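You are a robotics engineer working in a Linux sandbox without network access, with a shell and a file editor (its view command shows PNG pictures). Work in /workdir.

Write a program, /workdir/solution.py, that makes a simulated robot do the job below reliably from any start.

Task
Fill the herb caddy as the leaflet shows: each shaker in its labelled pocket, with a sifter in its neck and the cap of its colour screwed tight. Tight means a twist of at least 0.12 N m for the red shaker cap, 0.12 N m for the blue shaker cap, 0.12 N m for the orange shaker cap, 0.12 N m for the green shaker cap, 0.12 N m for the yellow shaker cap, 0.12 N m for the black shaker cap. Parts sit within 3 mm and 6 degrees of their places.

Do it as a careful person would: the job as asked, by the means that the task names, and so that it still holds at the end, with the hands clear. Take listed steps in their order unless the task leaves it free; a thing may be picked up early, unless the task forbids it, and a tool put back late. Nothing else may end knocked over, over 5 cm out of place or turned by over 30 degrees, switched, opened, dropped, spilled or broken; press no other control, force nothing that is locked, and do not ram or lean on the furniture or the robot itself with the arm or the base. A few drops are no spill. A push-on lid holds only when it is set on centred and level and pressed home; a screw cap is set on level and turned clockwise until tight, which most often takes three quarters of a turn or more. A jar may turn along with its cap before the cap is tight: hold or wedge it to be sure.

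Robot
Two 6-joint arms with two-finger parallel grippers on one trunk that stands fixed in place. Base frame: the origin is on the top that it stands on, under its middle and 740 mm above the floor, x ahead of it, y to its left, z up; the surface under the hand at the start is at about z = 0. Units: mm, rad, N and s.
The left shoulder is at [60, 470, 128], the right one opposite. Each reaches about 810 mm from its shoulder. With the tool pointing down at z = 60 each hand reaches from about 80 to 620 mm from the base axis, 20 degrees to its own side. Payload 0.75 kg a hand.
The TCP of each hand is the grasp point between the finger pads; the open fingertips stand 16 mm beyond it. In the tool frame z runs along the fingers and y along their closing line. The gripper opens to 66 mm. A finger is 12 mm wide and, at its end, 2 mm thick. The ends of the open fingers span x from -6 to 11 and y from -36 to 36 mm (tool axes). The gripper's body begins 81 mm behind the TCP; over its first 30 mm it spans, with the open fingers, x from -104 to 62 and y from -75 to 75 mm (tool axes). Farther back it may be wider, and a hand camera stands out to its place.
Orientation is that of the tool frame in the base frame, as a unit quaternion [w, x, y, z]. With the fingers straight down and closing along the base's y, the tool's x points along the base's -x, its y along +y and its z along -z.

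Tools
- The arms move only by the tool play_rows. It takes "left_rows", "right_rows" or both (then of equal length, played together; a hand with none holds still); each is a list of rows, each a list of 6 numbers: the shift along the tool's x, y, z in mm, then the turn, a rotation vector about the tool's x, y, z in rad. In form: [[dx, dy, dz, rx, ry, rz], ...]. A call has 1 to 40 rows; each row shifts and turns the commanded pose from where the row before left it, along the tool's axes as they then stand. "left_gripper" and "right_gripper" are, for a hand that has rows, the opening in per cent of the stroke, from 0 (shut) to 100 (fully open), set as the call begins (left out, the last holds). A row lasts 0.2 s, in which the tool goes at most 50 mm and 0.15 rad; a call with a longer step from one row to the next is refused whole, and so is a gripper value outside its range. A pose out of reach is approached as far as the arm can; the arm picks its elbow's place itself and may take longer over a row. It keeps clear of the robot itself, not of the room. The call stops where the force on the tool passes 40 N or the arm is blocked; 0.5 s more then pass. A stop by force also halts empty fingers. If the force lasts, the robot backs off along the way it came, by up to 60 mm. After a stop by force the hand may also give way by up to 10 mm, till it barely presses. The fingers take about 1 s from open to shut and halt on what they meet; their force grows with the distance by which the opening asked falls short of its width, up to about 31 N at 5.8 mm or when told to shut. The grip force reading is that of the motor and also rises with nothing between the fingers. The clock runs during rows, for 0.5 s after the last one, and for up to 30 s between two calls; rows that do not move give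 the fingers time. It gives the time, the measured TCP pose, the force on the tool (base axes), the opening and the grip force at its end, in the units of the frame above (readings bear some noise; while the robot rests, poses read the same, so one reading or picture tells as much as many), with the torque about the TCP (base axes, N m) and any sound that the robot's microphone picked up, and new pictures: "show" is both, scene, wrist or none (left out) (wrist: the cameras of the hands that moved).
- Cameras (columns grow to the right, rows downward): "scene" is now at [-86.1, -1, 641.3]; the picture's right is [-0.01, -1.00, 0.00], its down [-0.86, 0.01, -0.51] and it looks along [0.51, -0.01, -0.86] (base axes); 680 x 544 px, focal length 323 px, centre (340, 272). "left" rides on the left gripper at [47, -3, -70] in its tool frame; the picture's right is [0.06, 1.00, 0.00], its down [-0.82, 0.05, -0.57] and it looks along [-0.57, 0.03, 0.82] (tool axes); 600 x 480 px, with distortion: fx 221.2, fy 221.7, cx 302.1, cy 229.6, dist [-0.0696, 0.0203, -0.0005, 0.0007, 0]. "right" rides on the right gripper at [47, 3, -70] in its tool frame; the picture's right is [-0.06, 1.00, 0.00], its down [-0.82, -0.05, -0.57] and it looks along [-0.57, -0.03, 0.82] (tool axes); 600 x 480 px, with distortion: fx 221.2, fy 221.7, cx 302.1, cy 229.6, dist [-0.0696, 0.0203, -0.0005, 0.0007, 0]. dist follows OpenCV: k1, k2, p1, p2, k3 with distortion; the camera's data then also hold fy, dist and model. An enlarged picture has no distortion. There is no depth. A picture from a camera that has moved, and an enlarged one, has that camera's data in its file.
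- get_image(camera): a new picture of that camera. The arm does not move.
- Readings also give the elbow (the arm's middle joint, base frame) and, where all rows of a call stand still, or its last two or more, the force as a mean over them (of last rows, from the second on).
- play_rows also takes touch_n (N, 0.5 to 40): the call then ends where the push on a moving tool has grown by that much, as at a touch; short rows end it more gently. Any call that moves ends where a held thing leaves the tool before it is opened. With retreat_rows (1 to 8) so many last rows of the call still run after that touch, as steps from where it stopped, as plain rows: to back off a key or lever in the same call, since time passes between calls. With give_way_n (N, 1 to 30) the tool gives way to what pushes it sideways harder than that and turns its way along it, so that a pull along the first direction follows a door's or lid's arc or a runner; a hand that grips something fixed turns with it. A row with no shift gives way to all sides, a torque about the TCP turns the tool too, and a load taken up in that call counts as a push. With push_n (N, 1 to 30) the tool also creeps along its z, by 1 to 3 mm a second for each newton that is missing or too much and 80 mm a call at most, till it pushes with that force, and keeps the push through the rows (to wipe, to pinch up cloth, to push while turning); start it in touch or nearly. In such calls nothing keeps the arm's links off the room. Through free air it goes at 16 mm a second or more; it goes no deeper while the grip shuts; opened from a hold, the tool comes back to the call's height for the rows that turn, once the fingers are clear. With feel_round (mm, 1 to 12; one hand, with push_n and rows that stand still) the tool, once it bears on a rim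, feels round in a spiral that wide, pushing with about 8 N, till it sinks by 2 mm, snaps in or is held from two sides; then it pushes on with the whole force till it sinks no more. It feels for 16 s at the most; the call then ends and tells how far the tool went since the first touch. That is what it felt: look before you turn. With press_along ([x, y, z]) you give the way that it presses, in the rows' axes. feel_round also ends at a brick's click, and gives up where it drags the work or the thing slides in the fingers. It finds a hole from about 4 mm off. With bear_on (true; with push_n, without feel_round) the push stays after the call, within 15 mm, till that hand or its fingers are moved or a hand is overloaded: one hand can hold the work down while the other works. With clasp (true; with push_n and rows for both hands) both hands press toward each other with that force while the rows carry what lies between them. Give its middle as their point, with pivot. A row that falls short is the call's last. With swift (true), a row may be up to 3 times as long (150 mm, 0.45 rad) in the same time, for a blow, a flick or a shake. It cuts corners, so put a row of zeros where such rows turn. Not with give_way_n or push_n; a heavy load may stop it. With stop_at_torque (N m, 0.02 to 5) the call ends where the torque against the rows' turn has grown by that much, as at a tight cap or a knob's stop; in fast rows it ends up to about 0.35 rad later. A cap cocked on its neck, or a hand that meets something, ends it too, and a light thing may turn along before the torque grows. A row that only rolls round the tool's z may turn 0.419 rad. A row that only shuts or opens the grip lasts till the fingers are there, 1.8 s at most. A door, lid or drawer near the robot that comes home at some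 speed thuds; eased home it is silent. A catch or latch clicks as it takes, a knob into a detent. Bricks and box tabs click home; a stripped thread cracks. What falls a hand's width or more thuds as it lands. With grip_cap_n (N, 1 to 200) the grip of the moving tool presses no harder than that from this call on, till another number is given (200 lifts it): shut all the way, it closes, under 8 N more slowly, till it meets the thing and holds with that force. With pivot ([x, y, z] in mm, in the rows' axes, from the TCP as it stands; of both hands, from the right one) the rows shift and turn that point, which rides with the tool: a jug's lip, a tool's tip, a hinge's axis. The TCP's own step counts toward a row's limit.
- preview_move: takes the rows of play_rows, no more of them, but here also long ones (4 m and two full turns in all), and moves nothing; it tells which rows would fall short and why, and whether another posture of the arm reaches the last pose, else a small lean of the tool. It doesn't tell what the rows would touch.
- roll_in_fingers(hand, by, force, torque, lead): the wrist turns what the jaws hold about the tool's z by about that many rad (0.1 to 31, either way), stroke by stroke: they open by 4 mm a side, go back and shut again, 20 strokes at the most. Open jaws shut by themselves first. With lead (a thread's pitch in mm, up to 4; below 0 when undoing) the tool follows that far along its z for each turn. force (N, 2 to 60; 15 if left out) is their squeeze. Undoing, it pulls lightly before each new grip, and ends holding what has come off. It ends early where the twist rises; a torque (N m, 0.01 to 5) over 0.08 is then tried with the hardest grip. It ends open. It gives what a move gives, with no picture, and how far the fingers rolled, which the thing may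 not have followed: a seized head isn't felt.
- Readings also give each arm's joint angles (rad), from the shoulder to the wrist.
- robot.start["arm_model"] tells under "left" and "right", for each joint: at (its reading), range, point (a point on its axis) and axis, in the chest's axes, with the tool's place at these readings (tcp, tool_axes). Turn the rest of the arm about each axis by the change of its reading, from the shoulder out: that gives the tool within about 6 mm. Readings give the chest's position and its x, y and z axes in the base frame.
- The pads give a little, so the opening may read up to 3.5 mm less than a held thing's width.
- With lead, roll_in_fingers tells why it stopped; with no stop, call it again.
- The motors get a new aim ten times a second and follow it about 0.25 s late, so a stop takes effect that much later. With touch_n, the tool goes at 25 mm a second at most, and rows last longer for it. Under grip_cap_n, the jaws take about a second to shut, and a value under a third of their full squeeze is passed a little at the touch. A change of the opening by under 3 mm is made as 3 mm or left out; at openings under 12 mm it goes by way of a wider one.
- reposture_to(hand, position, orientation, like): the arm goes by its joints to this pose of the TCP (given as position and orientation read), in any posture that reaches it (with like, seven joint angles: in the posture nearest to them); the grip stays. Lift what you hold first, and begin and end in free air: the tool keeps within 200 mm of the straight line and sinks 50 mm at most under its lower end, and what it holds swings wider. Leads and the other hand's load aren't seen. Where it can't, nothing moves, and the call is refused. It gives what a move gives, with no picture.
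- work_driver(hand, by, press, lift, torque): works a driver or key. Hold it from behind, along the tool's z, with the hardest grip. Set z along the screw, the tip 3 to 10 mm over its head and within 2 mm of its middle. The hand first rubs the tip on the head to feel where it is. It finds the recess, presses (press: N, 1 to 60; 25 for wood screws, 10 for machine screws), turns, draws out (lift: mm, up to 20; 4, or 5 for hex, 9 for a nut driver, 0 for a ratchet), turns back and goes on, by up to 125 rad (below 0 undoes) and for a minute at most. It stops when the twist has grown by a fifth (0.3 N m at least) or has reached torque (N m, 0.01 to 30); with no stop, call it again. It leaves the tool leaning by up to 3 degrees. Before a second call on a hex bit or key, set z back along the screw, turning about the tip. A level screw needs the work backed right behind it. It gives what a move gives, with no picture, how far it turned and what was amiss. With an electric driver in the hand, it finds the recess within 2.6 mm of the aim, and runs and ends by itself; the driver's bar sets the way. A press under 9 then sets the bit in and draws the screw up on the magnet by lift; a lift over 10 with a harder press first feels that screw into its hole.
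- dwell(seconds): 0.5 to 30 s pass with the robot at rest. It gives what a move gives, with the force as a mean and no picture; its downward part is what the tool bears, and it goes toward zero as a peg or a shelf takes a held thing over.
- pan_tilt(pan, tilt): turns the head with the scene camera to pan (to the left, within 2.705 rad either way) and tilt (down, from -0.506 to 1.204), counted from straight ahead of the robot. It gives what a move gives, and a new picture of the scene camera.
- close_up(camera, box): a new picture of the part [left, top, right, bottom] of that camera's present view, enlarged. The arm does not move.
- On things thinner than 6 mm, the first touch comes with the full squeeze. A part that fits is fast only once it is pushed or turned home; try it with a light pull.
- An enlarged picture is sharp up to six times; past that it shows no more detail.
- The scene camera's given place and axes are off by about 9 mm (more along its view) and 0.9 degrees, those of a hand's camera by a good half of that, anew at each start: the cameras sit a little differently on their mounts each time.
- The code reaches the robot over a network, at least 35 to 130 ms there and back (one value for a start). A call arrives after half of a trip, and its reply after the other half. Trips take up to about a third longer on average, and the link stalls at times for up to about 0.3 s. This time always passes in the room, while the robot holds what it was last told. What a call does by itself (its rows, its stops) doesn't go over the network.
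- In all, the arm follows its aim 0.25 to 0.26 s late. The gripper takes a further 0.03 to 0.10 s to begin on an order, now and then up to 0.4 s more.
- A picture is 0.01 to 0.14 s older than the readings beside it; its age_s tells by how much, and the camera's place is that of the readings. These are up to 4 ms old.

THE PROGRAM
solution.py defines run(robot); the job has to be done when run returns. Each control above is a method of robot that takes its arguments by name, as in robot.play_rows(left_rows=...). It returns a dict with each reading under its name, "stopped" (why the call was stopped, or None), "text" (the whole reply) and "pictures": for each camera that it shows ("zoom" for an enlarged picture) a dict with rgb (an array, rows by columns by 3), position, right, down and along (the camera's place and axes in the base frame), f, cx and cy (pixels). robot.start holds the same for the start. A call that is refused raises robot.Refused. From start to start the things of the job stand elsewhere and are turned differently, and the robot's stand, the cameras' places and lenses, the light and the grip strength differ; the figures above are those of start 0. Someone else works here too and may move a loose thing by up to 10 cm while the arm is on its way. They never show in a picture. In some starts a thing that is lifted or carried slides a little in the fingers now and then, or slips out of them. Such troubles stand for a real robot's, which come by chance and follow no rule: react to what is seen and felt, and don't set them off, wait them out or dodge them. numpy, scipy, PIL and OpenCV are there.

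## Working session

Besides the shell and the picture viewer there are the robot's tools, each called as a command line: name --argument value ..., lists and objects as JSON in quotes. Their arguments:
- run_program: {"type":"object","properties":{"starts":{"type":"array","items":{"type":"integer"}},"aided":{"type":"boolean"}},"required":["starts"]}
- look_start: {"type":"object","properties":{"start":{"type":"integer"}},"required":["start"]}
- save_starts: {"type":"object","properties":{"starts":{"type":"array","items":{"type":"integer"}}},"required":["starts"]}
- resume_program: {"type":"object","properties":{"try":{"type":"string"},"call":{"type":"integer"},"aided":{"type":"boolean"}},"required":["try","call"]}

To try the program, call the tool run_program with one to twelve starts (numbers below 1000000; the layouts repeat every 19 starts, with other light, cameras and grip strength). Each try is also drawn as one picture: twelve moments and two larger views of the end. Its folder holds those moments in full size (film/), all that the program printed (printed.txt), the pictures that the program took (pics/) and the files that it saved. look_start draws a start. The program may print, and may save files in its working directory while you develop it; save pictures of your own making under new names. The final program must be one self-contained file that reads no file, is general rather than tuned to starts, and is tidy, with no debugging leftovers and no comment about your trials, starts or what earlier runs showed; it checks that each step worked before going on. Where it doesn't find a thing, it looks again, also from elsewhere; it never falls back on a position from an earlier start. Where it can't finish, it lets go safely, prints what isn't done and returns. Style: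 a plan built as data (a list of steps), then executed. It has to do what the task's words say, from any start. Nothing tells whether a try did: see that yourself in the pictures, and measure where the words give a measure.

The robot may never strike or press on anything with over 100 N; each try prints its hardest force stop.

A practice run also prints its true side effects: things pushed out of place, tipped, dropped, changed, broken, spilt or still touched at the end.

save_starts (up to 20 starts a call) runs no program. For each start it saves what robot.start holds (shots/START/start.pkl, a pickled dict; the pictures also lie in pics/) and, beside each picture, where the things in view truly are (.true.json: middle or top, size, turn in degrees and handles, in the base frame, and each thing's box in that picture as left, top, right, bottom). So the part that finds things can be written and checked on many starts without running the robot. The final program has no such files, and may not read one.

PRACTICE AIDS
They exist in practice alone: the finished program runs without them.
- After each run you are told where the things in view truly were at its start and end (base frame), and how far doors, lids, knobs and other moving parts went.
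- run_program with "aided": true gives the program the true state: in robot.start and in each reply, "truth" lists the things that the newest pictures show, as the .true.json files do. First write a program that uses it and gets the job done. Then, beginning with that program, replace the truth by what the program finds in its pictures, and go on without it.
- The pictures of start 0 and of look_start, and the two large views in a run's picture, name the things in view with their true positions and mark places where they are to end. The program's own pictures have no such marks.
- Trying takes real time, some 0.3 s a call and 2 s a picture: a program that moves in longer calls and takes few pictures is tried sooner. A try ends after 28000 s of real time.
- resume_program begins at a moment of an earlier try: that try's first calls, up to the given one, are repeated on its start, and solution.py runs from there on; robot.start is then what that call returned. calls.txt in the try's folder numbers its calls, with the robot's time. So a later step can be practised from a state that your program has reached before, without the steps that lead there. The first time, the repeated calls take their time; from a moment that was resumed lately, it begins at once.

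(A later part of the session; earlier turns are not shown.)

```bash
cd /workdir && cat src/p3_arm.py
```

```text
# ------------------------------------------------------------------ the arms

JOINTS = [0, 1, 3, 4, 5, 6]
DEAD_BAND = np.array([2.5, 12.5, 6.0, 3.0, 3.0, 2.5]) / 1000
USUAL_LAG = np.array([0.0, 2.0, -7.0, 0.0, 0.0, 0.0]) / 1000
LAG_PER_MM = np.array([0.0, -0.046, 0.0, 0.0, 0.0, 0.0]) / 1000
SCATTER = np.array([1.5, 3.0, 4.0, 2.0, 3.0, 2.5]) / 1000
STRAIGHT_ELBOW, WRIST_TO_TCP, FULL_REACH, FULL_ROLL = 0.3, 200.0, 590.0, 2.8
STROKE, TIP = 66.0, 16.0
STILL = [0.0] * 6
SIGHT = np.array([-0.25, 0.0, 0.97])
# What an arm's readings may be off by: joint offsets, sag of shoulder and elbow with reach,
# a shift of the arm's foot, and a nudge of the camera on its mount.
ERROR_SIZES = np.array([0.03] * 6 + [0.015] * 2 + [12, 12, 6] + [4] * 3 + [0.008] * 3)


def fingers(opening):
    """Convex pieces that cover both fingers as the hand's camera sees them, in the tool's frame."""
    pieces = ([(8.5, 0, 16), (8.5, 2.5, 16), (-2, 0, 16), (9, 23, -18), (-42, 14, -52)],
              [(9, 23, -18), (9, 110, -22), (-42, 14, -52), (-29, 13, -67), (9, 110, -67)])
    return [(np.array(piece) + [0, opening / 2, 0]) * [1, side, 1] for piece in pieces for side in (-1, 1)]


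def hand(opening):
    """Points on the outside of the fingers and of the gripper's body, in the tool's frame."""
    profile = ((-3, 9, 2.5, 16), (-7, 9, 7, 8), (-12, 9, 12, 0), (-25, 9, 23, -18), (-30, 9, 45, -24))
    half = [(x, opening / 2 + y, z) for back, front, y, z in profile for x in (back, front)]
    half += [(62, 15, -60), (25, 75, -81), (-25, 75, -81), (-70, 30, -81), (-104, 25, -81), (-104, 0, -81)]
    half += [(x, 25, z) for x in (-60, 60) for z in (-125, -170)]
    return np.vstack([np.array(half) * [1, side, 1] for side in (-1, 1)])


def read_pose(reply, side):
    w, x, y, z = reply[side + "_orientation"]
    return pose(Rotation.from_quat([x, y, z, w]).as_matrix(), reply[side + "_position"])


class Chain:
    """An arm's kinematics, both as the motors read them and as they truly are."""

    def __init__(self, start, side):
        model = {key: np.array(value) for key, value in start["arm_model"][side].items()}
        chest = pose(np.array(start["chest axes"], float).T, start["chest position"])
        self.zero, self.limits = model["at"][JOINTS], model["range"][JOINTS]
        self.limits[2, 0] = STRAIGHT_ELBOW
        self.points = carried(chest, model["point"][JOINTS])
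        self.axes = model["axis"][JOINTS] @ chest[:3, :3].T
        self.axes /= np.linalg.norm(self.axes, axis=1, keepdims=True)
        self.home = chest @ pose(turn(turn_of(model["tool_axes"].T)), model["tcp"])
        self.shoulder = self.points[1]
        self.clockwise = np.sign(self.axes[5] @ self.home[:3, 2])
        self.mount = inverse(read_pose(start, side)) @ camera_pose(start["pictures"][side])
        self.errors = np.zeros(len(ERROR_SIZES))

    def forward(self, joints):
        """The tool's pose as it would be read, and its Jacobian."""
        T, points, axes = np.eye(4), [], []
        for rotation, point, axis in zip(turn(self.axes * (joints - self.zero)[:, None]), self.points, self.axes):
            points.append(carried(T, point))
            axes.append(T[:3, :3] @ axis)
            T = T @ pose(rotation, point - rotation @ point)
        T = T @ self.home
        return T, np.hstack([np.cross(axes, T[:3, 3] - points), axes]).T

    def backward(self, target, joints):
        """The joints, nearest to the given ones, at which this pose would be read."""
        for _ in range(40):
            T, jacobian = self.forward(joints)
            step = np.linalg.lstsq(jacobian, way_between(T, target), rcond=None)[0]
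            joints = np.clip(joints + step * min(1, 0.3 / (np.abs(step).max() + 1e-12)), *self.limits.T)
            if np.abs(step).max() < 1e-5:
                break
        return joints

    def offsets(self, place):
        reach = apart(place, self.shoulder) / 450 - 1
        return self.errors[:6] + reach * np.r_[0, self.errors[6:8], 0, 0, 0]

    def true_pose(self, joints):
        place = self.forward(joints + self.errors[:6])[0][:3, 3] + self.errors[8:11]
        return shifted(self.forward(joints + self.offsets(place))[0], self.errors[8:11])

    def joints_for(self, target, near):
        offsets = self.offsets(target[:3, 3])
        return self.backward(shifted(target, -self.errors[8:11]), near + offsets) - offsets

    def camera(self):
        """The hand camera's pose in the tool's frame."""
        return self.mount @ nudge(self.errors[11:])

    def fit_errors(self, sightings, caddy):
        """Fits the errors to sightings of the caddy: (joints, its pose for the camera, firmness).

        Returns the worst miss that is left, in standard deviations.
        """
        slack = np.diag([0.25] * 3 + [0.0012] * 3) ** 2
        weights = [np.linalg.cholesky(np.linalg.inv(np.linalg.inv(firmness) + slack)).T for *_, firmness in sightings]

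        def misses(scaled):
            self.errors = scaled * ERROR_SIZES
            view = self.camera()
            return np.concatenate([scaled] + [weight @ nudge_of(inverse(caddy) @ self.true_pose(joints) @ view @ seen)
                                              for weight, (joints, seen, _) in zip(weights, sightings)])

        best = least_squares(misses, self.errors / ERROR_SIZES, ftol=1e-4)
        return float(np.abs(misses(best.x)).max())

    def looking_at(self, point, distance, roll, lean=(0, 0)):
        """A tool pose within reach from which the camera sees this point clear of the fingers."""
        azimuth = bearing(np.asarray(point) - self.shoulder)
        for outward in np.arange(lean[0], 0.9, 0.01):
            rotation = turn(azimuth * UP) @ turn([lean[1], -outward, 0]) @ turn(roll * UP) @ DOWN
            target = pose(rotation, point - rotation @ (self.mount[:3, 3] + distance * SIGHT))
            if self.stretch(target) <= FULL_REACH - 15:
                return target
        raise Trouble("that place cannot be looked at")

    def radius(self, places):
        return apart(places, self.shoulder + self.errors[8:11])

    def stretch(self, target):
        """How far the wrist is from the shoulder when the tool has this pose."""
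        wrist = target[:3, 3] - WRIST_TO_TCP * target[:3, 2]
        return float(np.linalg.norm(wrist - self.shoulder - self.errors[8:11]))

    def within_reach(self, target, point=(0, 0, 0)):
        """The pose itself, or leant outward about a point of the tool as little as it takes to reach it."""
        axis = np.cross(heading(bearing(target[:3, 3] - self.shoulder)), UP)
        for lean in np.arange(0, 0.7, 0.005):
            leant = about(carried(target, point), turn(lean * axis)) @ target
            if self.stretch(leant) <= FULL_REACH:
                return leant
        raise Trouble("that place is out of reach")

    def polar(self, T):
        """A pose as azimuth, radius, height, two tilts and roll: good numbers to interpolate."""
        azimuth = bearing(T[:3, 3] - self.shoulder)
        local = turn(-azimuth * UP) @ T[:3, :3]
        axis = np.cross(-UP, local[:, 2])
        tilt = axis * tilt_of(T) / max(np.linalg.norm(axis), 1e-9)
        return np.array([azimuth, apart(T[:3, 3], self.shoulder), T[2, 3], *tilt[:2], yaw_of(turn(-tilt) @ local)])

    def from_polar(self, numbers):
        azimuth, radius, z, *tilt, roll = numbers
        return pose(turn(azimuth * UP) @ turn([*tilt, 0]) @ turn(roll * UP) @ DOWN,
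                    at_height(self.shoulder + radius * heading(azimuth), z))

    def roll_for(self, place, yaw):
        return wrapped(yaw - bearing(np.asarray(place) - self.shoulder))


class Arm:
    """Moves one hand to true poses, making up for the dead band of each joint."""

    def __init__(self, robot, side):
        self.robot, self.side = robot, side
        self.mirror = np.array([1, 1 if side == "left" else -1, 1])
        self.chain = Chain(robot.start, side)
        self.take(robot.start)
        self.aim = self.joints.copy()
        self.lag = USUAL_LAG.copy()
        self.lost = True
        self.held = None
        self.gains = np.ones(3)
        self.lens = View(robot.start["pictures"][side], np.eye(4), self.gains)

    def take(self, reply):
        """Keeps a reply's readings."""
        self.joints = np.array(reply[self.side + "_joint angles"])[JOINTS]
        self.opening = reply[self.side + "_opening"]
        self.twist = -float(self.tool[:3, 2] @ reply[self.side + "_moment"])
        self.reply = reply
        return reply

    @property
    def tool(self):
        return self.chain.true_pose(self.joints)

    @property
    def wrist(self):
        """How far the wrist is rolled clockwise."""
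        return self.chain.clockwise * self.joints[5]

    @property
    def load(self):
        """Points that span the held thing, in the tool's frame."""
        return carried(self.held.pose, body_of(self.held.kind))

    def look(self, points=None):
        """A picture of the hand's camera with the fingers masked; given points, a close-up of them."""
        if points is None:
            picture = self.robot.get_image(camera=self.side)["pictures"][self.side]
            gains = balance_of(picture["rgb"])
            self.gains = self.gains if gains is None else gains
        else:
            self.lens.camera = self.tool @ self.chain.camera()
            picture = self.robot.close_up(camera=self.side, box=self.lens.box_round(points))["pictures"]["zoom"]
        self.joints = self.chain.backward(camera_pose(picture) @ inverse(self.chain.mount), self.joints)
        view = View(picture, self.tool @ self.chain.camera(), self.gains)
        return view.without(carried(self.tool, piece) for piece in fingers(self.opening))

    def rows(self, rows, opening=None, **options):
        options[self.side + "_rows"] = [[float(value) for value in row] for row in rows]
        if opening is not None:
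            options[self.side + "_gripper"] = float(np.clip(100 * opening / STROKE, 0, 100))
        return self.take(self.robot.play_rows(**options))

    def grip(self, opening):
        self.rows([STILL], opening)

    def relax(self):
        """Stops pressing on whatever the tool touches."""
        if self.lost:
            self.regain_aim()
        else:
            self.command([self.aim_for(self.joints)])

    def aim_for(self, joints):
        """The commanded joints under which the arm rests at these."""
        return joints + self.lag + LAG_PER_MM * self.chain.radius(self.chain.forward(joints)[0][:3, 3])

    def roll(self, angle, step, pitch=0.0, **options):
        """Rolls the tool clockwise, by at most `step` a row, following a thread of this pitch."""
        count, ahead = max(int(np.ceil(abs(angle) / step)), 1), pitch * angle / (2 * np.pi)
        aim = self.aim + np.r_[np.zeros(5), self.chain.clockwise * angle]
        self.aim = self.chain.backward(self.chain.forward(aim)[0] @ pose(None, ahead * UP), aim)
        if self.rows([[0, 0, ahead / count, 0, 0, angle / count]] * count + [STILL], **options)["stopped"]:
            self.let_feel(self.reply)

    def let_feel(self, reply):
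        """Takes the reply of a call in which the robot chose its own aim."""
        self.take(reply)
        self.aim, self.lost = self.aim_for(self.joints), True
        return reply

    def regain_aim(self):
        """Sets the commanded pose anew, after it has been changed by the robot."""
        aim = self.aim_for(self.joints)
        T = self.chain.forward(aim)[0]
        x, y, z, w = Rotation.from_matrix(T[:3, :3]).as_quat()
        self.take(self.robot.reposture_to(hand=self.side, position=T[:3, 3].tolist(), orientation=[w, x, y, z],
                                          like=np.insert(aim, 2, 0).tolist()))
        self.aim, self.lost = aim, False

    def command(self, aims, opening=None):
        """Leads the commanded joints through these aims; False if the robot stopped on the way."""
        rows = []
        for aim in aims:
            count = 1
            while True:
                poses = [self.chain.forward(joints)[0] for joints in np.linspace(self.aim, aim, count + 1)]
                steps = np.array([nudge_of(inverse(a) @ b) for a, b in zip(poses, poses[1:])])
                if (np.linalg.norm(steps.reshape(-1, 2, 3), axis=2) < [49, 0.148]).all():
                    break
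                count += 1
            rows.extend(steps)
            self.aim = aim
        rows.append(STILL)
        for first in range(0, len(rows), 40):
            if self.rows(rows[first:first + 40], opening)["stopped"]:
                break
        if self.reply["stopped"] or np.abs(self.aim - self.joints).max() > 0.25:
            self.let_feel(self.reply)
            return False
        return True

    def follow(self, path, opening=None, free=True):
        """Goes through joint values, each joint led by its lag and, while it moves, by its dead band."""
        if self.lost:
            self.regain_aim()
        aims, last, way = [], self.joints, np.zeros(6)
        for joints in path:
            moves = np.abs(joints - last) > 0.0008
            way = np.where(moves, np.sign(joints - last), way)
            last = np.where(moves, joints, last)
            aims.append(self.aim_for(last) + way * DEAD_BAND)
        done = self.command(aims, opening)
        if done and free:
            self.lag += np.clip(0.25 * (last - self.joints), -0.005, 0.005)
        return done

    def path_through(self, targets, speed):
        """Joint values, one a row, for an eased move round the shoulder through these poses."""
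        chain = self.chain
        keys = np.array([chain.polar(T) for T in [self.tool, *targets]])
        change = np.abs(np.diff(keys, axis=0))
        length = np.maximum(np.linalg.norm(change[:, :3] * [keys[:, 1].max(), 1, 1], axis=1) / speed,
                            (change[:, 0] + np.linalg.norm(change[:, 3:], axis=1)) / 0.14)
        path, joints = [], self.joints
        for first, last, rows in zip(keys, keys[1:], length):
            count = int(np.ceil(1.3 * rows + 1e-6))
            shares = np.arange(1, count + 1) / count
            for share in shares - 0.045 * np.sin(2 * np.pi * shares):
                joints = chain.joints_for(chain.within_reach(chain.from_polar(first + share * (last - first))), joints)
                path.append(joints)
        return path

    def move(self, *targets, speed=45.0, opening=None, free=True):
        """Goes through these poses, at `speed` mm a row at most."""
        if not self.follow(self.path_through(targets, speed), opening, free) and free:
            raise Trouble(f"the {self.side} arm was stopped: {self.reply['stopped']}")

    def travel(self, target, height, opening=None):
        """Goes to a pose by way of a safe height."""
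        here = self.tool
        over = [raised(T, height) for T in (here, target) if T[2, 3] < height - 3]
        near = apart(here[:3, 3], target[:3, 3]) < 12 and abs(wrapped(yaw_of(here) - yaw_of(target))) < 0.3
        self.move(*([] if near else over), target, opening=opening)

    def settle(self, target, point=(0, 0, 0), level=0.8, upright=1.5, tries=8, free=True):
        """Small moves of few joints, till a point of the tool is at its place in the target pose."""
        weights = 1 / np.array([level, level, upright, 0.02, 0.02, 0.025])
        target = self.chain.within_reach(target, point)
        for left in range(tries, -1, -1):
            tool = self.tool
            miss = weights * way_between(tool @ pose(None, point), target @ pose(None, point))
            if max(np.hypot(*miss[:2]), np.hypot(*miss[3:5]), *np.abs(miss[[2, 5]])) < 1 + 0.1 * (tries - left):
                return True
            if left:
                jacobian = self.chain.forward(self.joints)[1]
                jacobian[:3] += np.cross(jacobian[3:].T, tool[:3, :3] @ np.asarray(point, float)).T
                self.follow([self.joints + surest_step(jacobian * weights[:, None], miss)], free=free)
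        return False


def surest_step(jacobian, miss):
    """The joint step that mends a miss best, given that each joint that moves stops a little off."""
    best, least = None, np.inf
    for count in range(1, 64):
        used = np.array([count >> i & 1 for i in range(6)], bool)
        step = np.zeros(6)
        step[used] = np.linalg.lstsq(jacobian[:, used], miss, rcond=None)[0]
        cost = np.sum((jacobian @ step - miss) ** 2) + np.sum((jacobian * used * SCATTER) ** 2)
        if cost < least:
            best, least = step, cost
    return best
```

```bash
cd /workdir && cat src/p4_bench.py
```

```text
# ------------------------------------------------------------------ what stands where

Thing = namedtuple("Thing", "kind colour pose")
Post = namedtuple("Post", "place radius top")

ZONES = [((60, -250), (560, 250)), ((60, 90), (560, 530)), ((60, -530), (560, -90))]
PARKING, SAFE_HEIGHT, MARGIN, TRAY_RIM = np.array([300.0, 400.0, 220.0]), 132.0, 12.0, 16.0
# The views that calibrate an arm: distance, roll, lean outward and sideways.
CALIBRATION_VIEWS = [(190, 0, (0, 0)), (230, -0.9, (0, 0.25)), (200, -1.8, (0, 0)), (240, -2.6, (0.2, -0.2)),
                     (180, -0.3, (-0.2, -0.25)), (240, 0.8, (0.35, 0)), (190, 1.6, (0, 0.15)), (230, 2.6, (0, 0))]
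# Where the left hand looks for what the head does not find; the right one does so on its own side.
LOOKOUTS = [(200, 90), (400, 90), (450, 280), (250, 280), (400, 460)]
# How far a pose may be from what is expected: a shift and a turn.
UNCALIBRATED = (30, 30, 15, 0.1, 0.1, 0.2)
FROM_AFAR = (8, 8, 2.5, 0.006, 0.006, 0.2)
STANDING = (8, 8, 2.5, 0.004, 0.004, 0.2)
LYING = (8, 8, 3.0, 0.05, 0.05, 0.2)
NEAR_BY = (3, 3, 0.7, 0.002, 0.002, 0.02)
IN_POCKET = (0.8, 0.8, 0.4, 0.004, 0.004, 0.04)
IN_HAND = (3, 3, 3, 0.02, 0.02, 0.1)
FALLEN = (8, 8, 8, 0.25, 0.25, 0.25)
FALLEN_AFAR = (4, 4, 4, 0.1, 0.1, 0.1)


def bodies_of(things):
    return [carried(thing.pose, body_of(thing.kind)) for thing in things]


def place_of(thing):
    return middle_of(thing.kind, thing.pose)


def doubt_of(thing):
    """How far a loose thing may be from where it was last seen."""
    if slant_of(thing.pose) > LEANING:
        return FALLEN
    return STANDING if thing.kind == "shaker" and slant_of(thing.pose) < 0.04 else LYING


def pitch_of(seat):
    """How far a held thing's top is turned from the wrist towards the hand's camera."""
    return float(np.arctan2(seat[0, 2], -seat[2, 2]))


def askew(held):
    return abs(pitch_of(held.pose)) > 0.15


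def fingers_on(arm, kind):
    """Whether the shut fingers stand as far apart as such a thing is wide."""
    return abs(arm.opening + 1.5 - KINDS[kind].width) < 4


def on_table(T):
    return standing(at_height(T[:3, 3], 0), yaw_of(T))


class Bench:
    """The arms, and what is known of the things on the table."""

    def __init__(self, robot):
        self.robot = robot
        self.arms = [Arm(robot, side) for side in ("right", "left")]
        self.levelling = None
        self.overview = None
        self.caddy = None
        self.loose = []
        self.seated = {}
        self.mistaken = []
        self.bumps = []

    def nearer_arm(self, place):
        return min(self.arms, key=lambda arm: arm.chain.radius(place))

    # -- looking from the head

    def park(self, arm):
        place = PARKING * arm.mirror
        if np.linalg.norm(arm.tool[:3, 3] - place) > 25:
            arm.travel(pointing_down(place, bearing(place - arm.chain.shoulder)), 180)

    def use(self, arm):
        """Gets the other arm out of this one's way."""
        for other in self.arms:
            if other is not arm:
                self.park(other)
        return arm

    def scene(self, zone=None):
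        """A picture of the scene camera, or a close-up of a zone of the table."""
        if zone is None:
            picture = self.robot.get_image(camera="scene")["pictures"]["scene"]
        else:
            box = self.overview.box_round(at_height(grid(*zip(*zone)), 20))
            picture = self.robot.close_up(camera="scene", box=box)["pictures"]["zoom"]
        gains = balance_of(picture["rgb"])
        levelling = np.eye(4) if self.levelling is None else self.levelling
        return View(picture, levelling @ camera_pose(picture), np.ones(3) if gains is None else gains)

    def survey(self):
        """Finds the caddy and all loose things anew, with both arms out of the way."""
        for arm in sorted(self.arms, key=lambda arm: abs(arm.tool[1, 3])):
            self.park(arm)
        self.overview = self.scene()
        views = [self.scene(ZONES[0])]
        if not self.seated:
            self.sight_caddy(views[0])
        views += [self.scene(zone) for zone in ZONES[1:]]
        self.loose = []
        self.gather([(view, *zone, 2.0) for view, zone in zip(views, ZONES)], FROM_AFAR, FALLEN_AFAR, self.mistaken)

    def missing(self):
        """The parts that are neither known on the table, nor in a hand, nor in their places."""
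        known = [thing[:2] for thing in self.loose + self.things_in_caddy() + [arm.held for arm in self.arms if arm.held]]
        parts = [(kind, colour) for kind in ("shaker", "cap") for colour in POCKETS if (kind, colour) not in known]
        return parts + [("sifter", None)] * (sum(kind == "sifter" for kind, _ in known) < len(POCKETS))

    def gather(self, sights, upright, fallen, mistaken=()):
        """Notes the missing parts that some views show, each given with two corners and a floor.

        The plainly upright ones come first; any others are then sought in what is left of the views.
        """
        def fits(finder, part, doubt, hidden):
            return [fit for view, low, high, floor in sights
                    for fit in finder(view.without(body for body in bodies_of(hidden) if floor < 50 or body[:, 2].max() > floor + 15),
                                      *part, low, high, doubt, floor)]

        def note(part, fits):
            for fit in sorted(fits, key=backing, reverse=True):
                thing = Thing(*part, fit.pose)
                taken = self.loose + [other for other in self.things_in_caddy() if other.kind == thing.kind]
                taken += [other for other in mistaken if other[:2] == part]
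                if part in self.missing() and all(np.linalg.norm(place_of(thing) - place_of(other)) > 22 for other in taken):
                    self.loose.append(thing)

        standing_fits = {part: fits(find, part, upright, self.things_in_caddy()) for part in self.missing()}
        for part, found in standing_fits.items():
            note(part, [fit for fit in found if fit.seen > 0.7])
        for part in self.missing():
            note(part, standing_fits[part] + fits(find_fallen, part, fallen, self.things_in_caddy() + self.loose))

    def forget(self, thing):
        self.loose = [other for other in self.loose if other is not thing]

    def sight_caddy(self, view):
        """Finds the empty caddy; the first time, its level top sets the scene camera straight."""
        first = self.levelling is None
        fits = find(view, "caddy", None, *ZONES[0], (30, 30, 12, 0.02, 0.02, 0.2) if first else STANDING, 0.0)
        if not fits:
            raise Trouble("the caddy is not to be seen")
        seen = fits[0].pose
        if first:
            eye = view.camera[:3, 3]
            rotation = turn(yaw_of(seen) * UP) @ seen[:3, :3].T
            levelling = pose(rotation, eye - rotation @ eye)
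            self.levelling = shifted(levelling, -(levelling @ seen)[2, 3] * UP)
            seen = self.levelling @ seen
            for each in (view, self.overview):
                each.camera = self.levelling @ each.camera
        self.caddy = on_table(seen)

    # -- looking from the hand

    def calibrate(self, side):
        """Learns the errors of an arm's readings from the caddy's labels, seen from several sides."""
        arm = self.use(next(arm for arm in self.arms if arm.side == side))
        sightings, chain = [], arm.chain
        for view in CALIBRATION_VIEWS:
            arm.travel(chain.looking_at(self.caddy[:3, 3] + CADDY_TOP * UP, *view), SAFE_HEIGHT)
            view = arm.look()
            fit = find_near(view, "caddy", None, self.caddy, 50, UNCALIBRATED)
            if fit is not None:
                sightings.append((arm.joints, inverse(view.camera) @ fit.pose, fit.firmness))
            if fit is None or chain.fit_errors(sightings, self.caddy) > 6:
                chain.errors = np.zeros_like(chain.errors)
                raise Trouble(f"the {arm.side} hand does not see the caddy where it was")

    def search(self):
        """Looks into the caddy and over the table with the hands' cameras for what the head does not find."""
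        lookouts = [(self.nearer_arm(self.caddy[:3, 3]), self.caddy[:3, 3], (POCKET_FLOOR, CADDY_TOP, POCKET_FLOOR + NECK))]
        lookouts += [(arm, at_height(place, 0) * arm.mirror, (2.0,)) for arm in self.arms for place in LOOKOUTS]
        for roll in (0, 2):
            for arm, place, floors in lookouts:
                if self.missing():
                    self.use(arm).travel(arm.chain.looking_at(place, 300, roll), 180)
                    view = self.towards(arm, arm.look(place + 140 * heading(np.arange(8) * np.pi / 4)), place, [])
                    self.gather([(view, place[:2] - 130, place[:2] + 130, floor) for floor in floors], LYING, FALLEN)

    def towards(self, arm, view, place, things=None):
        """The view, masked where a held thing, or a thing nearer than this place, is in the way."""
        eye = view.camera[:3, 3]
        if things is None:
            things = [thing for thing in self.loose + self.things_in_caddy()
                      if 25 < apart(place_of(thing), place) and apart(place_of(thing), eye) < apart(place, eye)]
        held = [arm.held._replace(pose=arm.tool @ arm.held.pose)] if arm.held else []
        return view.without(bodies_of(things + held))

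    def examine(self, arm, thing):
        """A thing as the hand's camera finds it near its known place, however it lies, and the view of it."""
        kind, colour, T = thing
        place = place_of(thing)
        view = self.towards(arm, arm.look(place + 55 * heading(np.arange(8) * np.pi / 4)), place)
        fit = find_near(view, kind, colour, T, 20, doubt_of(thing))
        if fit is None or kind == "cap" or slant_of(T) > LEANING:
            others = find_fallen(view, kind, colour, place[:2] - 30, place[:2] + 30, FALLEN, bottom_of(kind, T))
            if others and (fit is None or backing(others[0]) > 1.15 * backing(fit)):
                fit = others[0]
        if fit is None:
            self.mistaken.append(thing)
            raise Trouble(f"the {kind} is not where it was")
        return thing._replace(pose=fit.pose), view

    def sight(self, arm, thing, within, doubt):
        """A thing as a close-up of the hand's camera shows it within some mm of its known pose."""
        view = arm.look(carried(thing.pose, (1 + within / 20) * body_of(thing.kind) * [1, 1, 0.8]))
        fit = find_near(self.towards(arm, view, place_of(thing)), *thing, within, doubt)
        if fit is None:
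            raise Trouble(f"the {thing.kind} is not where it was")
        return thing._replace(pose=fit.pose)

    def fit_caddy(self, arm, view, guess, doubt):
        """The caddy's pose as the hand sees it between the things in it, or None."""
        view = self.towards(arm, view, guess[:3, 3], self.loose + self.things_in_caddy(guess))
        fit = fit_outline(view, "caddy", None, guess, doubt, (6, 4, 3, 2, 1.2, 0.8))
        return fit.pose if fit.seen >= LEAST_SEEN["caddy"] and fit.count >= 30 else None

    def check_caddy(self, arm):
        """Corrects the caddy's pose to what this hand sees; if it has gone, seeks it from higher up."""
        seen = self.fit_caddy(arm, arm.look(), on_table(self.caddy), NEAR_BY)
        if seen is None:
            self.seek_caddy(arm)
            raise Trouble("the caddy was not where it had been")
        self.caddy = seen

    def seek_caddy(self, arm):
        place = self.caddy[:3, 3]
        for roll in (0, 1.5, -1.5):
            arm.travel(arm.chain.looking_at(place, 310, roll), 180)
            view = arm.look()
            for rough in spot_caddy(view, None, place[:2] - 120, place[:2] + 120, 0.0):
                seen = self.fit_caddy(arm, view, rough, STANDING)
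                if seen is not None:
                    self.caddy = seen
                    return

    def check_held(self, arm):
        """Measures how the held thing sits in the fingers; False if it is felt there but not made out."""
        kind, colour, seat = arm.held
        if not fingers_on(arm, kind):
            raise Trouble(f"the {kind} has left the fingers")
        view = arm.look(carried(arm.tool @ seat, 1.25 * body_of(kind)))
        for doubt in (IN_HAND, FALLEN)[askew(arm.held):]:
            fit = find_near(view, kind, colour, arm.tool @ seat, 8, doubt)
            if fit is not None:
                arm.held = Thing(kind, colour, inverse(arm.tool) @ fit.pose)
                return True
        return False

    # -- room

    def things_in_caddy(self, caddy=None):
        caddy = self.caddy if caddy is None else caddy
        return [Thing(kind, colour, caddy @ seat) for (kind, colour), seat in self.seated.items()]

    def pocket(self, colour):
        return self.caddy @ standing((*POCKETS[colour], POCKET_FLOOR))

    def caddy_gap(self, points):
        """How far points are from the caddy, seen from above; below zero within it."""
        beyond = np.abs(carried(inverse(self.caddy), points)[..., :2]) - CADDY_HALF
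        return np.linalg.norm(np.maximum(beyond, 0), axis=-1) + np.minimum(beyond.max(-1), 0)

    def posts(self):
        """Upright cylinders round all that stands on the table, the robot's mast and feet included."""
        posts = [Post((0, 0), 35, 700), Post((0, 0), 62, 20), *self.bumps]
        for arm in self.arms:
            posts += [Post(arm.chain.shoulder, 80, 180), Post(arm.chain.shoulder, 112, 22)]
        things = self.loose + self.things_in_caddy()
        for thing, body in zip(things, bodies_of(things)):
            posts.append(Post(place_of(thing), apart(body, place_of(thing)).max(), body[:, 2].max()))
        return posts

    def clearance(self, points, but):
        """The least gap between these points and all things except the ones at one place."""
        gaps = [np.maximum(self.caddy_gap(points), points[:, 2] - CADDY_TOP)]
        gaps += [np.maximum(apart(points, post.place) - post.radius, points[:, 2] - post.top)
                 for post in self.posts() if but is None or apart(post.place, but) > 15]
        return float(np.min(gaps))

    def headroom(self, arm, places):
        """How high the TCP has to be at each place for the hand and its load to pass over all there."""
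        rings = [(np.hypot(*arm.load[:, :2].T).max(), arm.load[:, 2].max())]
        rings += [(np.hypot(x, y), z) for x, y, z in hand(arm.opening) if y >= 0]
        anywhere = max([TRAY_RIM] + [KINDS[kind].top + 4 for kind, _ in self.missing()])
        tops = [(self.caddy_gap(places), CADDY_TOP), (np.zeros(len(places)), anywhere)]
        tops += [(apart(places, post.place) - post.radius, post.top) for post in self.posts()]
        return MARGIN + np.max([np.where(gap < radius + MARGIN, top + depth, 0)
                                for gap, top in tops for radius, depth in rings], 0)

    def bare(self, points):
        """Whether the last survey showed bare table at each of these points."""
        return self.overview.share("table", points) > 0.4

    def open_table(self, points):
        """How far each point is from the nearest spot that is not bare table, such as a tray's rim."""
        corner, cell = np.array([-120, -600]), 4
        spots = at_height(grid(np.arange(corner[0], 600, cell), np.arange(corner[1], 600, cell)), 0)
        bare = cv2.medianBlur((self.bare(spots) & self.bare(spots + TRAY_RIM * UP)).astype(np.uint8), 3)
        gaps = cell * cv2.distanceTransform(np.pad(bare, 1), cv2.DIST_L2, 5)[1:-1, 1:-1]
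        i, j = np.moveaxis(np.clip(np.round((points[..., :2] - corner) / cell), 0, np.array(bare.shape) - 1), -1, 0)
        return gaps[i.astype(int), j.astype(int)]
```

```bash
cd /workdir && cat src/p5_work.py
```

```text
# ------------------------------------------------------------------ handling

# How an upright thing is taken: the TCP's height over its foot, its axis along the tool's x, and the
# open gap.  A fallen one is pinched at the height of its waist, which then lies this deep in the tool.
Grasp = namedtuple("Grasp", "height ahead opening waist depth")
GRASPS = {"shaker": Grasp(58.0, 3.0, 60.0, 48.0, 6.0), "sifter": Grasp(23.5, 3.0, 47.0, 10.0, 12.0),
          "cap": Grasp(21.0, 0.0, 56.0, 12.0, 8.0)}
PICKING_REACH = 566.0
# How far the tool leans about its closing line to turn a thing: camera down, and camera up.
SWING = (-0.87, 0.70)


def leaning(yaw, lean):
    """The axes of a tool whose wrist is leant from the vertical towards its heading."""
    return turn(yaw * UP) @ turn([0, lean, 0]) @ DOWN


def pinch_of(thing, yaw, lean=0.0):
    """The tool pose that takes a fallen thing, with the fingertips just clear of what it lies on."""
    grasp, axes = GRASPS[thing.kind], leaning(yaw, lean)
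    tool = pose(axes, carried(thing.pose, grasp.waist * UP) - axes @ [3, 0, grasp.depth])
    tips = carried(tool, [(x, 0, TIP) for x in (-4, 10)])
    return shifted(tool, max(bottom_of(thing.kind, thing.pose) + 1.5 - tips[:, 2].min(), 0) * UP)


def grasp_of(thing, yaw):
    """The tool pose, of this heading, that takes a thing."""
    if slant_of(thing.pose) > LEANING:
        return pinch_of(thing, yaw)
    grasp, own = GRASPS[thing.kind], yaw - yaw_of(thing.pose)
    return thing.pose @ pointing_down(grasp.ahead * heading(own) + grasp.height * UP, own)


def yaws_for(kind, T):
    """The headings from which a thing of this kind and pose can be held."""
    if slant_of(T) > LEANING and tilt_of(T) > 0.2:
        return bearing(T[:3, 2]) + np.array([0, np.pi])
    return yaw_of(T) + np.arange(0, 2 * np.pi - 0.01, np.pi / 2 if kind == "shaker" else np.pi / 12)


def squared(kind, seat):
    """How a thing sits in the tool once the pads have centred it and turned it to lie flat between them."""
    axes = turn([0, -pitch_of(seat), 0]) @ DOWN
    twist = yaw_of(pose(axes.T) @ seat)
    twist -= wrapped(twist, np.pi / 2) if kind == "shaker" else 0
    waist = GRASPS[kind].waist * UP
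    return pose(axes @ turn(twist * UP), carried(seat, waist) * [1, 0, 1] - axes @ waist)


def unevenness(view, thing, yaw):
    """How strong the edges are where the fingertips would come down: a tray's rim shows so."""
    across, along = heading(yaw + np.pi / 2), heading(yaw)
    spots = grid([*range(-32, -21, 2), *range(22, 33, 2)], range(-12, 9, 2))
    points = at_height(place_of(thing), bottom_of(thing.kind, thing.pose) + 9) + spots[..., :1] * across + spots[..., 1:] * along
    grey = np.log(view.sample(view.pixels(points)).mean(-1) + 10)
    change = [np.abs(np.diff(part, axis=axis))[np.delete(seen, 0, axis) & np.delete(seen, -1, axis)]
              for part, seen in zip(np.split(grey, 2), np.split(view.shows(points), 2)) for axis in (0, 1)]
    return float(np.mean(np.append(ramp(np.concatenate(change), 0.06, 0.2), 0.1)))


class Hands(Bench):
    """Takes things up and puts them down."""

    def merit(self, arm, tool, opening, place):
        """How good a tool pose is to work in: clear of things and of the arm's own foot, and easy on the wrist."""
        roll = abs(arm.chain.roll_for(place, yaw_of(tool)))
        points = carried(tool, hand(opening))
        ahead = max(points[:, 0].max() - 500, 0)
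        cramped = arm.chain.radius(carried(tool, grid((-25, 25), (-75, 75)) @ np.eye(2, 3))).min() < 108
        return min(self.clearance(points, place), 12) - roll - 100 * (roll > FULL_ROLL or cramped) - 0.1 * ahead

    def best_yaw(self, arm, thing, view=None):
        def merit(yaw):
            rough = unevenness(view, thing, yaw) if view and thing.kind != "shaker" else 0
            return self.merit(arm, grasp_of(thing, yaw), GRASPS[thing.kind].opening, place_of(thing)) - 60 * rough

        return max(yaws_for(thing.kind, thing.pose), key=merit)

    def shut_on(self, arm, thing, tool):
        """Shuts the fingers on a thing at this tool pose; gives the thing as it then sits in the tool."""
        arm.move(tool, speed=12)
        if arm.tool[2, 3] > tool[2, 3] + 7:
            raise Trouble(f"something is in the way to the {thing.kind}")
        arm.settle(tool, level=1.5, upright=0.8 if thing.kind == "sifter" else 1.5)
        seat = squared(thing.kind, inverse(arm.tool) @ thing.pose)
        arm.grip(0)
        if not fingers_on(arm, thing.kind):
            raise Trouble(f"the fingers did not close on the {thing.kind}")
        return thing._replace(pose=seat)

    def close_on(self, arm, thing, yaw):
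        """Takes a last close look at a thing from just above it, goes down and shuts the fingers."""
        tool = grasp_of(thing, yaw)
        top = carried(inverse(tool) @ thing.pose, body_of(thing.kind))[:, 2].min()
        arm.travel(tool @ pose(None, (top - TIP - 8) * UP), SAFE_HEIGHT, GRASPS[thing.kind].opening)
        thing = self.sight(arm, thing, 8, doubt_of(thing))
        if thing.kind == "shaker" or slant_of(thing.pose) > LEANING:
            yaw = min(yaws_for(thing.kind, thing.pose), key=lambda other: abs(wrapped(other - yaw)))
        return self.shut_on(arm, thing, grasp_of(thing, yaw))

    def pick(self, arm, thing):
        tool = grasp_of(thing, self.best_yaw(self.use(arm), thing))
        back = max(SAFE_HEIGHT - tool[2, 3], 60) / -tool[2, 2]
        arm.travel(tool @ pose(None, -back * UP), SAFE_HEIGHT, GRASPS[thing.kind].opening)
        self.forget(thing)
        thing, view = self.examine(arm, thing)
        arm.held = self.close_on(arm, thing, self.best_yaw(arm, thing, view))
        arm.move(arm.tool @ pose(None, -15 * UP), speed=12)

    def holding(self, arm, place, yaw, above=0.0):
        """The tool pose, of about this heading, in which the held thing stands at a pose or above it."""
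        twist = yaw - yaw_of(place @ inverse(arm.held.pose))
        if arm.held.kind == "shaker":
            twist -= wrapped(twist, np.pi / 2)
        tool = place @ standing(above * UP, twist) @ inverse(arm.held.pose)
        return arm.chain.within_reach(tool, arm.held.pose[:3, 3])

    def bring(self, arm, target):
        """Takes the lowest way to a tool pose: whatever slips from the fingers should not fall far."""
        chain, ends, depth = arm.chain, np.array([arm.tool[:3, 3], target[:3, 3]]), arm.load[:, 2].max()
        detours = np.vstack([np.zeros(3), 75 * heading(np.arange(12) * np.pi / 6)])
        routes = []
        for first in ends[0] + detours:
            for last in ends[1] + detours:
                corners = np.array([ends[0], first, last, ends[1]])
                along = np.r_[0, np.cumsum(apart(corners[1:], corners[:-1]))]
                marks = np.linspace(0, along[-1], int(along[-1] / 12) + 2)
                places = np.stack([np.interp(marks, along, part) for part in corners.T], 1)
                radii = chain.radius(places)
                if (places[:, 0].max() < ends[:, 0].max() + 10 and radii.max() < max(PICKING_REACH, *radii[[0, -1]]) + 1
                        and radii.min() > min(200, *radii[[0, -1]]) - 1):
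                    routes.append(places)
        heights = np.split(self.headroom(arm, np.vstack(routes)), np.cumsum([len(places) for places in routes])[:-1])
        places, heights = min(zip(routes, heights), key=lambda pair: np.sum((pair[1] - depth + 20) ** 2))
        heights = np.minimum(heights, SAFE_HEIGHT - TIP + depth)
        heights[-1] = max(heights[-1], target[2, 3])
        steps = np.abs(np.arange(len(places)) - np.arange(len(places))[:, None])
        places[:, 2] = np.max(heights - 14 * np.maximum(steps - 1, 0), 1)
        attitudes = np.linspace(chain.polar(arm.tool)[3:], chain.polar(target)[3:], len(places))
        route = [chain.from_polar(np.r_[chain.polar(pose(DOWN, place))[:3], attitude])
                 for place, attitude in zip(places, attitudes)]
        arm.move(route[0], *route[1:-1:2], route[-1], target, speed=35)

    def carry(self, arm, place, above, outward=None):
        """Brings the held thing over a pose, its camera looking `outward` if it can; gives the heading."""
        def merit(yaw):
            facing_out = 0 if outward is None else 3 * np.cos(yaw - bearing(outward))
            return self.merit(arm, self.holding(arm, place, yaw), arm.opening + 10, place[:3, 3]) + facing_out

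        yaw = max(yaws_for(arm.held.kind, place), key=merit)
        self.bring(arm, self.holding(arm, place, yaw, above))
        return yaw

    def let_go(self, arm):
        """Opens the fingers and draws them straight up."""
        arm.held = None
        if not arm.lost:
            arm.relax()
        arm.grip(min(arm.opening + 13, STROKE))
        arm.move(raised(arm.tool, SAFE_HEIGHT), speed=25, free=False)

    def free_places(self, arms):
        """Places on the bare table that these arms reach, and how much room there is round each."""
        places = at_height(grid(np.arange(15, 420, 5), np.arange(-400, 401, 5)).reshape(-1, 2), 0)
        reach = np.array([arm.chain.radius(places) for arm in arms])
        open_table = self.open_table(places)
        room = [self.caddy_gap(places) - 55, open_table - 45, np.full(len(places), 20)]
        room += [apart(places, post.place) - post.radius - (115 if post.top > 120 else 55) for post in self.posts()]
        room = np.min(room, 0) - 0.05 * np.abs(reach.max(0) - 400)
        fit = (open_table > 32) & (reach.max(0) < PICKING_REACH) & (room > -45)
        if not fit.any():
            raise Trouble("there is no free place on the table")
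        return places[fit], room[fit]

    def touch_down(self, arm, tool):
        """Lowers the held thing from above a tool pose in which it rests on the table; gives it as it lies."""
        arm.move(shifted(tool, 4 * UP), speed=8, free=False)
        if arm.tool[2, 3] < tool[2, 3] + 10:
            arm.move(shifted(tool, -3 * UP), speed=3, free=False)
        thing = arm.held._replace(pose=arm.tool @ arm.held.pose)
        if arm.tool[2, 3] > tool[2, 3] + 6:
            self.bumps.append(Post(place_of(thing), 10, TRAY_RIM))
            raise Trouble("the table is not free there")
        return thing._replace(pose=shifted(thing.pose, -bottom_of(thing.kind, thing.pose) * UP))

    def set_down(self, arm, arms):
        """Stands the held thing on the table, if it can where all these arms reach it."""
        if askew(self.use(arm).held):
            thing = self.stand_up(arm)
        else:
            places, room = self.free_places(arms)
            place = standing(places[room.argmax()])
            yaw = self.carry(arm, place, 22)
            self.check_held(arm)
            thing = self.touch_down(arm, self.holding(arm, place, yaw))
        self.loose.append(thing._replace(pose=on_table(thing.pose)))
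        self.let_go(arm)
        return self.loose[-1]

    def turning_place(self, arm):
        """A free place, and a heading square to the arm, at which the hand has room to lean both ways."""
        swung = np.vstack([carried(pose(leaning(0, lean), 20 * UP), hand(STROKE)) for lean in (*SWING, 0)]
                          + [at_height(grid((-45, 0, 45), (-22, 22)).reshape(-1, 2), 0)])
        places = self.free_places([arm])[0]
        places = places[(places[:, :2] % 15 == 0).all(1) & (np.abs(arm.chain.radius(places) - 370) < 140)]
        choices = [(place, bearing(place - arm.chain.shoulder) + side * np.pi / 2) for place in places for side in (-1, 1)]
        if not choices:
            raise Trouble("there is no room to turn a thing over")
        sweeps = np.array([carried(standing(*choice), swung) for choice in choices])
        room = np.minimum(np.maximum(self.open_table(sweeps), sweeps[..., 2] - TRAY_RIM + 15).min(1), 25)
        room += [min(self.clearance(sweep, None), 40) for sweep in sweeps]
        return choices[np.argmax(room - 0.02 * apart(sweeps.mean(1), arm.tool[:3, 3]))]

    def stand_up(self, arm):
        """Turns a thing that is held askew upright: lays it down, leans the hand and grips it anew, as often as need be."""
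        place, yaw = self.turning_place(arm)
        kind = arm.held.kind

        def resting_tool(lean, above=0.0):
            return resting(kind, leaning(yaw, lean) @ arm.held.pose[:3, :3], place, above) @ inverse(arm.held.pose)

        self.bring(arm, resting_tool(0, 20))
        gripped = 0.0
        for _ in range(4):
            self.check_held(arm)
            pitch = wrapped(pitch_of(arm.held.pose) - 0.3) + 0.3
            quarters = min(range(-2, 3), key=lambda count: (max(abs(pitch - count * np.pi / 2 - np.mean(SWING)), 1.0), abs(count)))
            lean = pitch - quarters * np.pi / 2
            arm.move(*[resting_tool(step, 14) for step in np.linspace(gripped, lean, 5)], speed=15)
            thing = self.touch_down(arm, resting_tool(lean))
            if quarters == 0:
                return thing
            arm.held, gripped = None, SWING[quarters < 0]
            arm.relax()
            arm.grip(arm.opening + 7)
            swing = [pinch_of(thing, yaw, step) for step in np.linspace(lean, gripped, 5)]
            arm.move(*[shifted(tool, 3 * UP) for tool in swing], speed=15, free=False)
            arm.held = self.shut_on(arm, thing, swing[-1])
            arm.move(shifted(arm.tool, 14 * UP), speed=10)
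        raise Trouble(f"the {kind} cannot be stood up")
```

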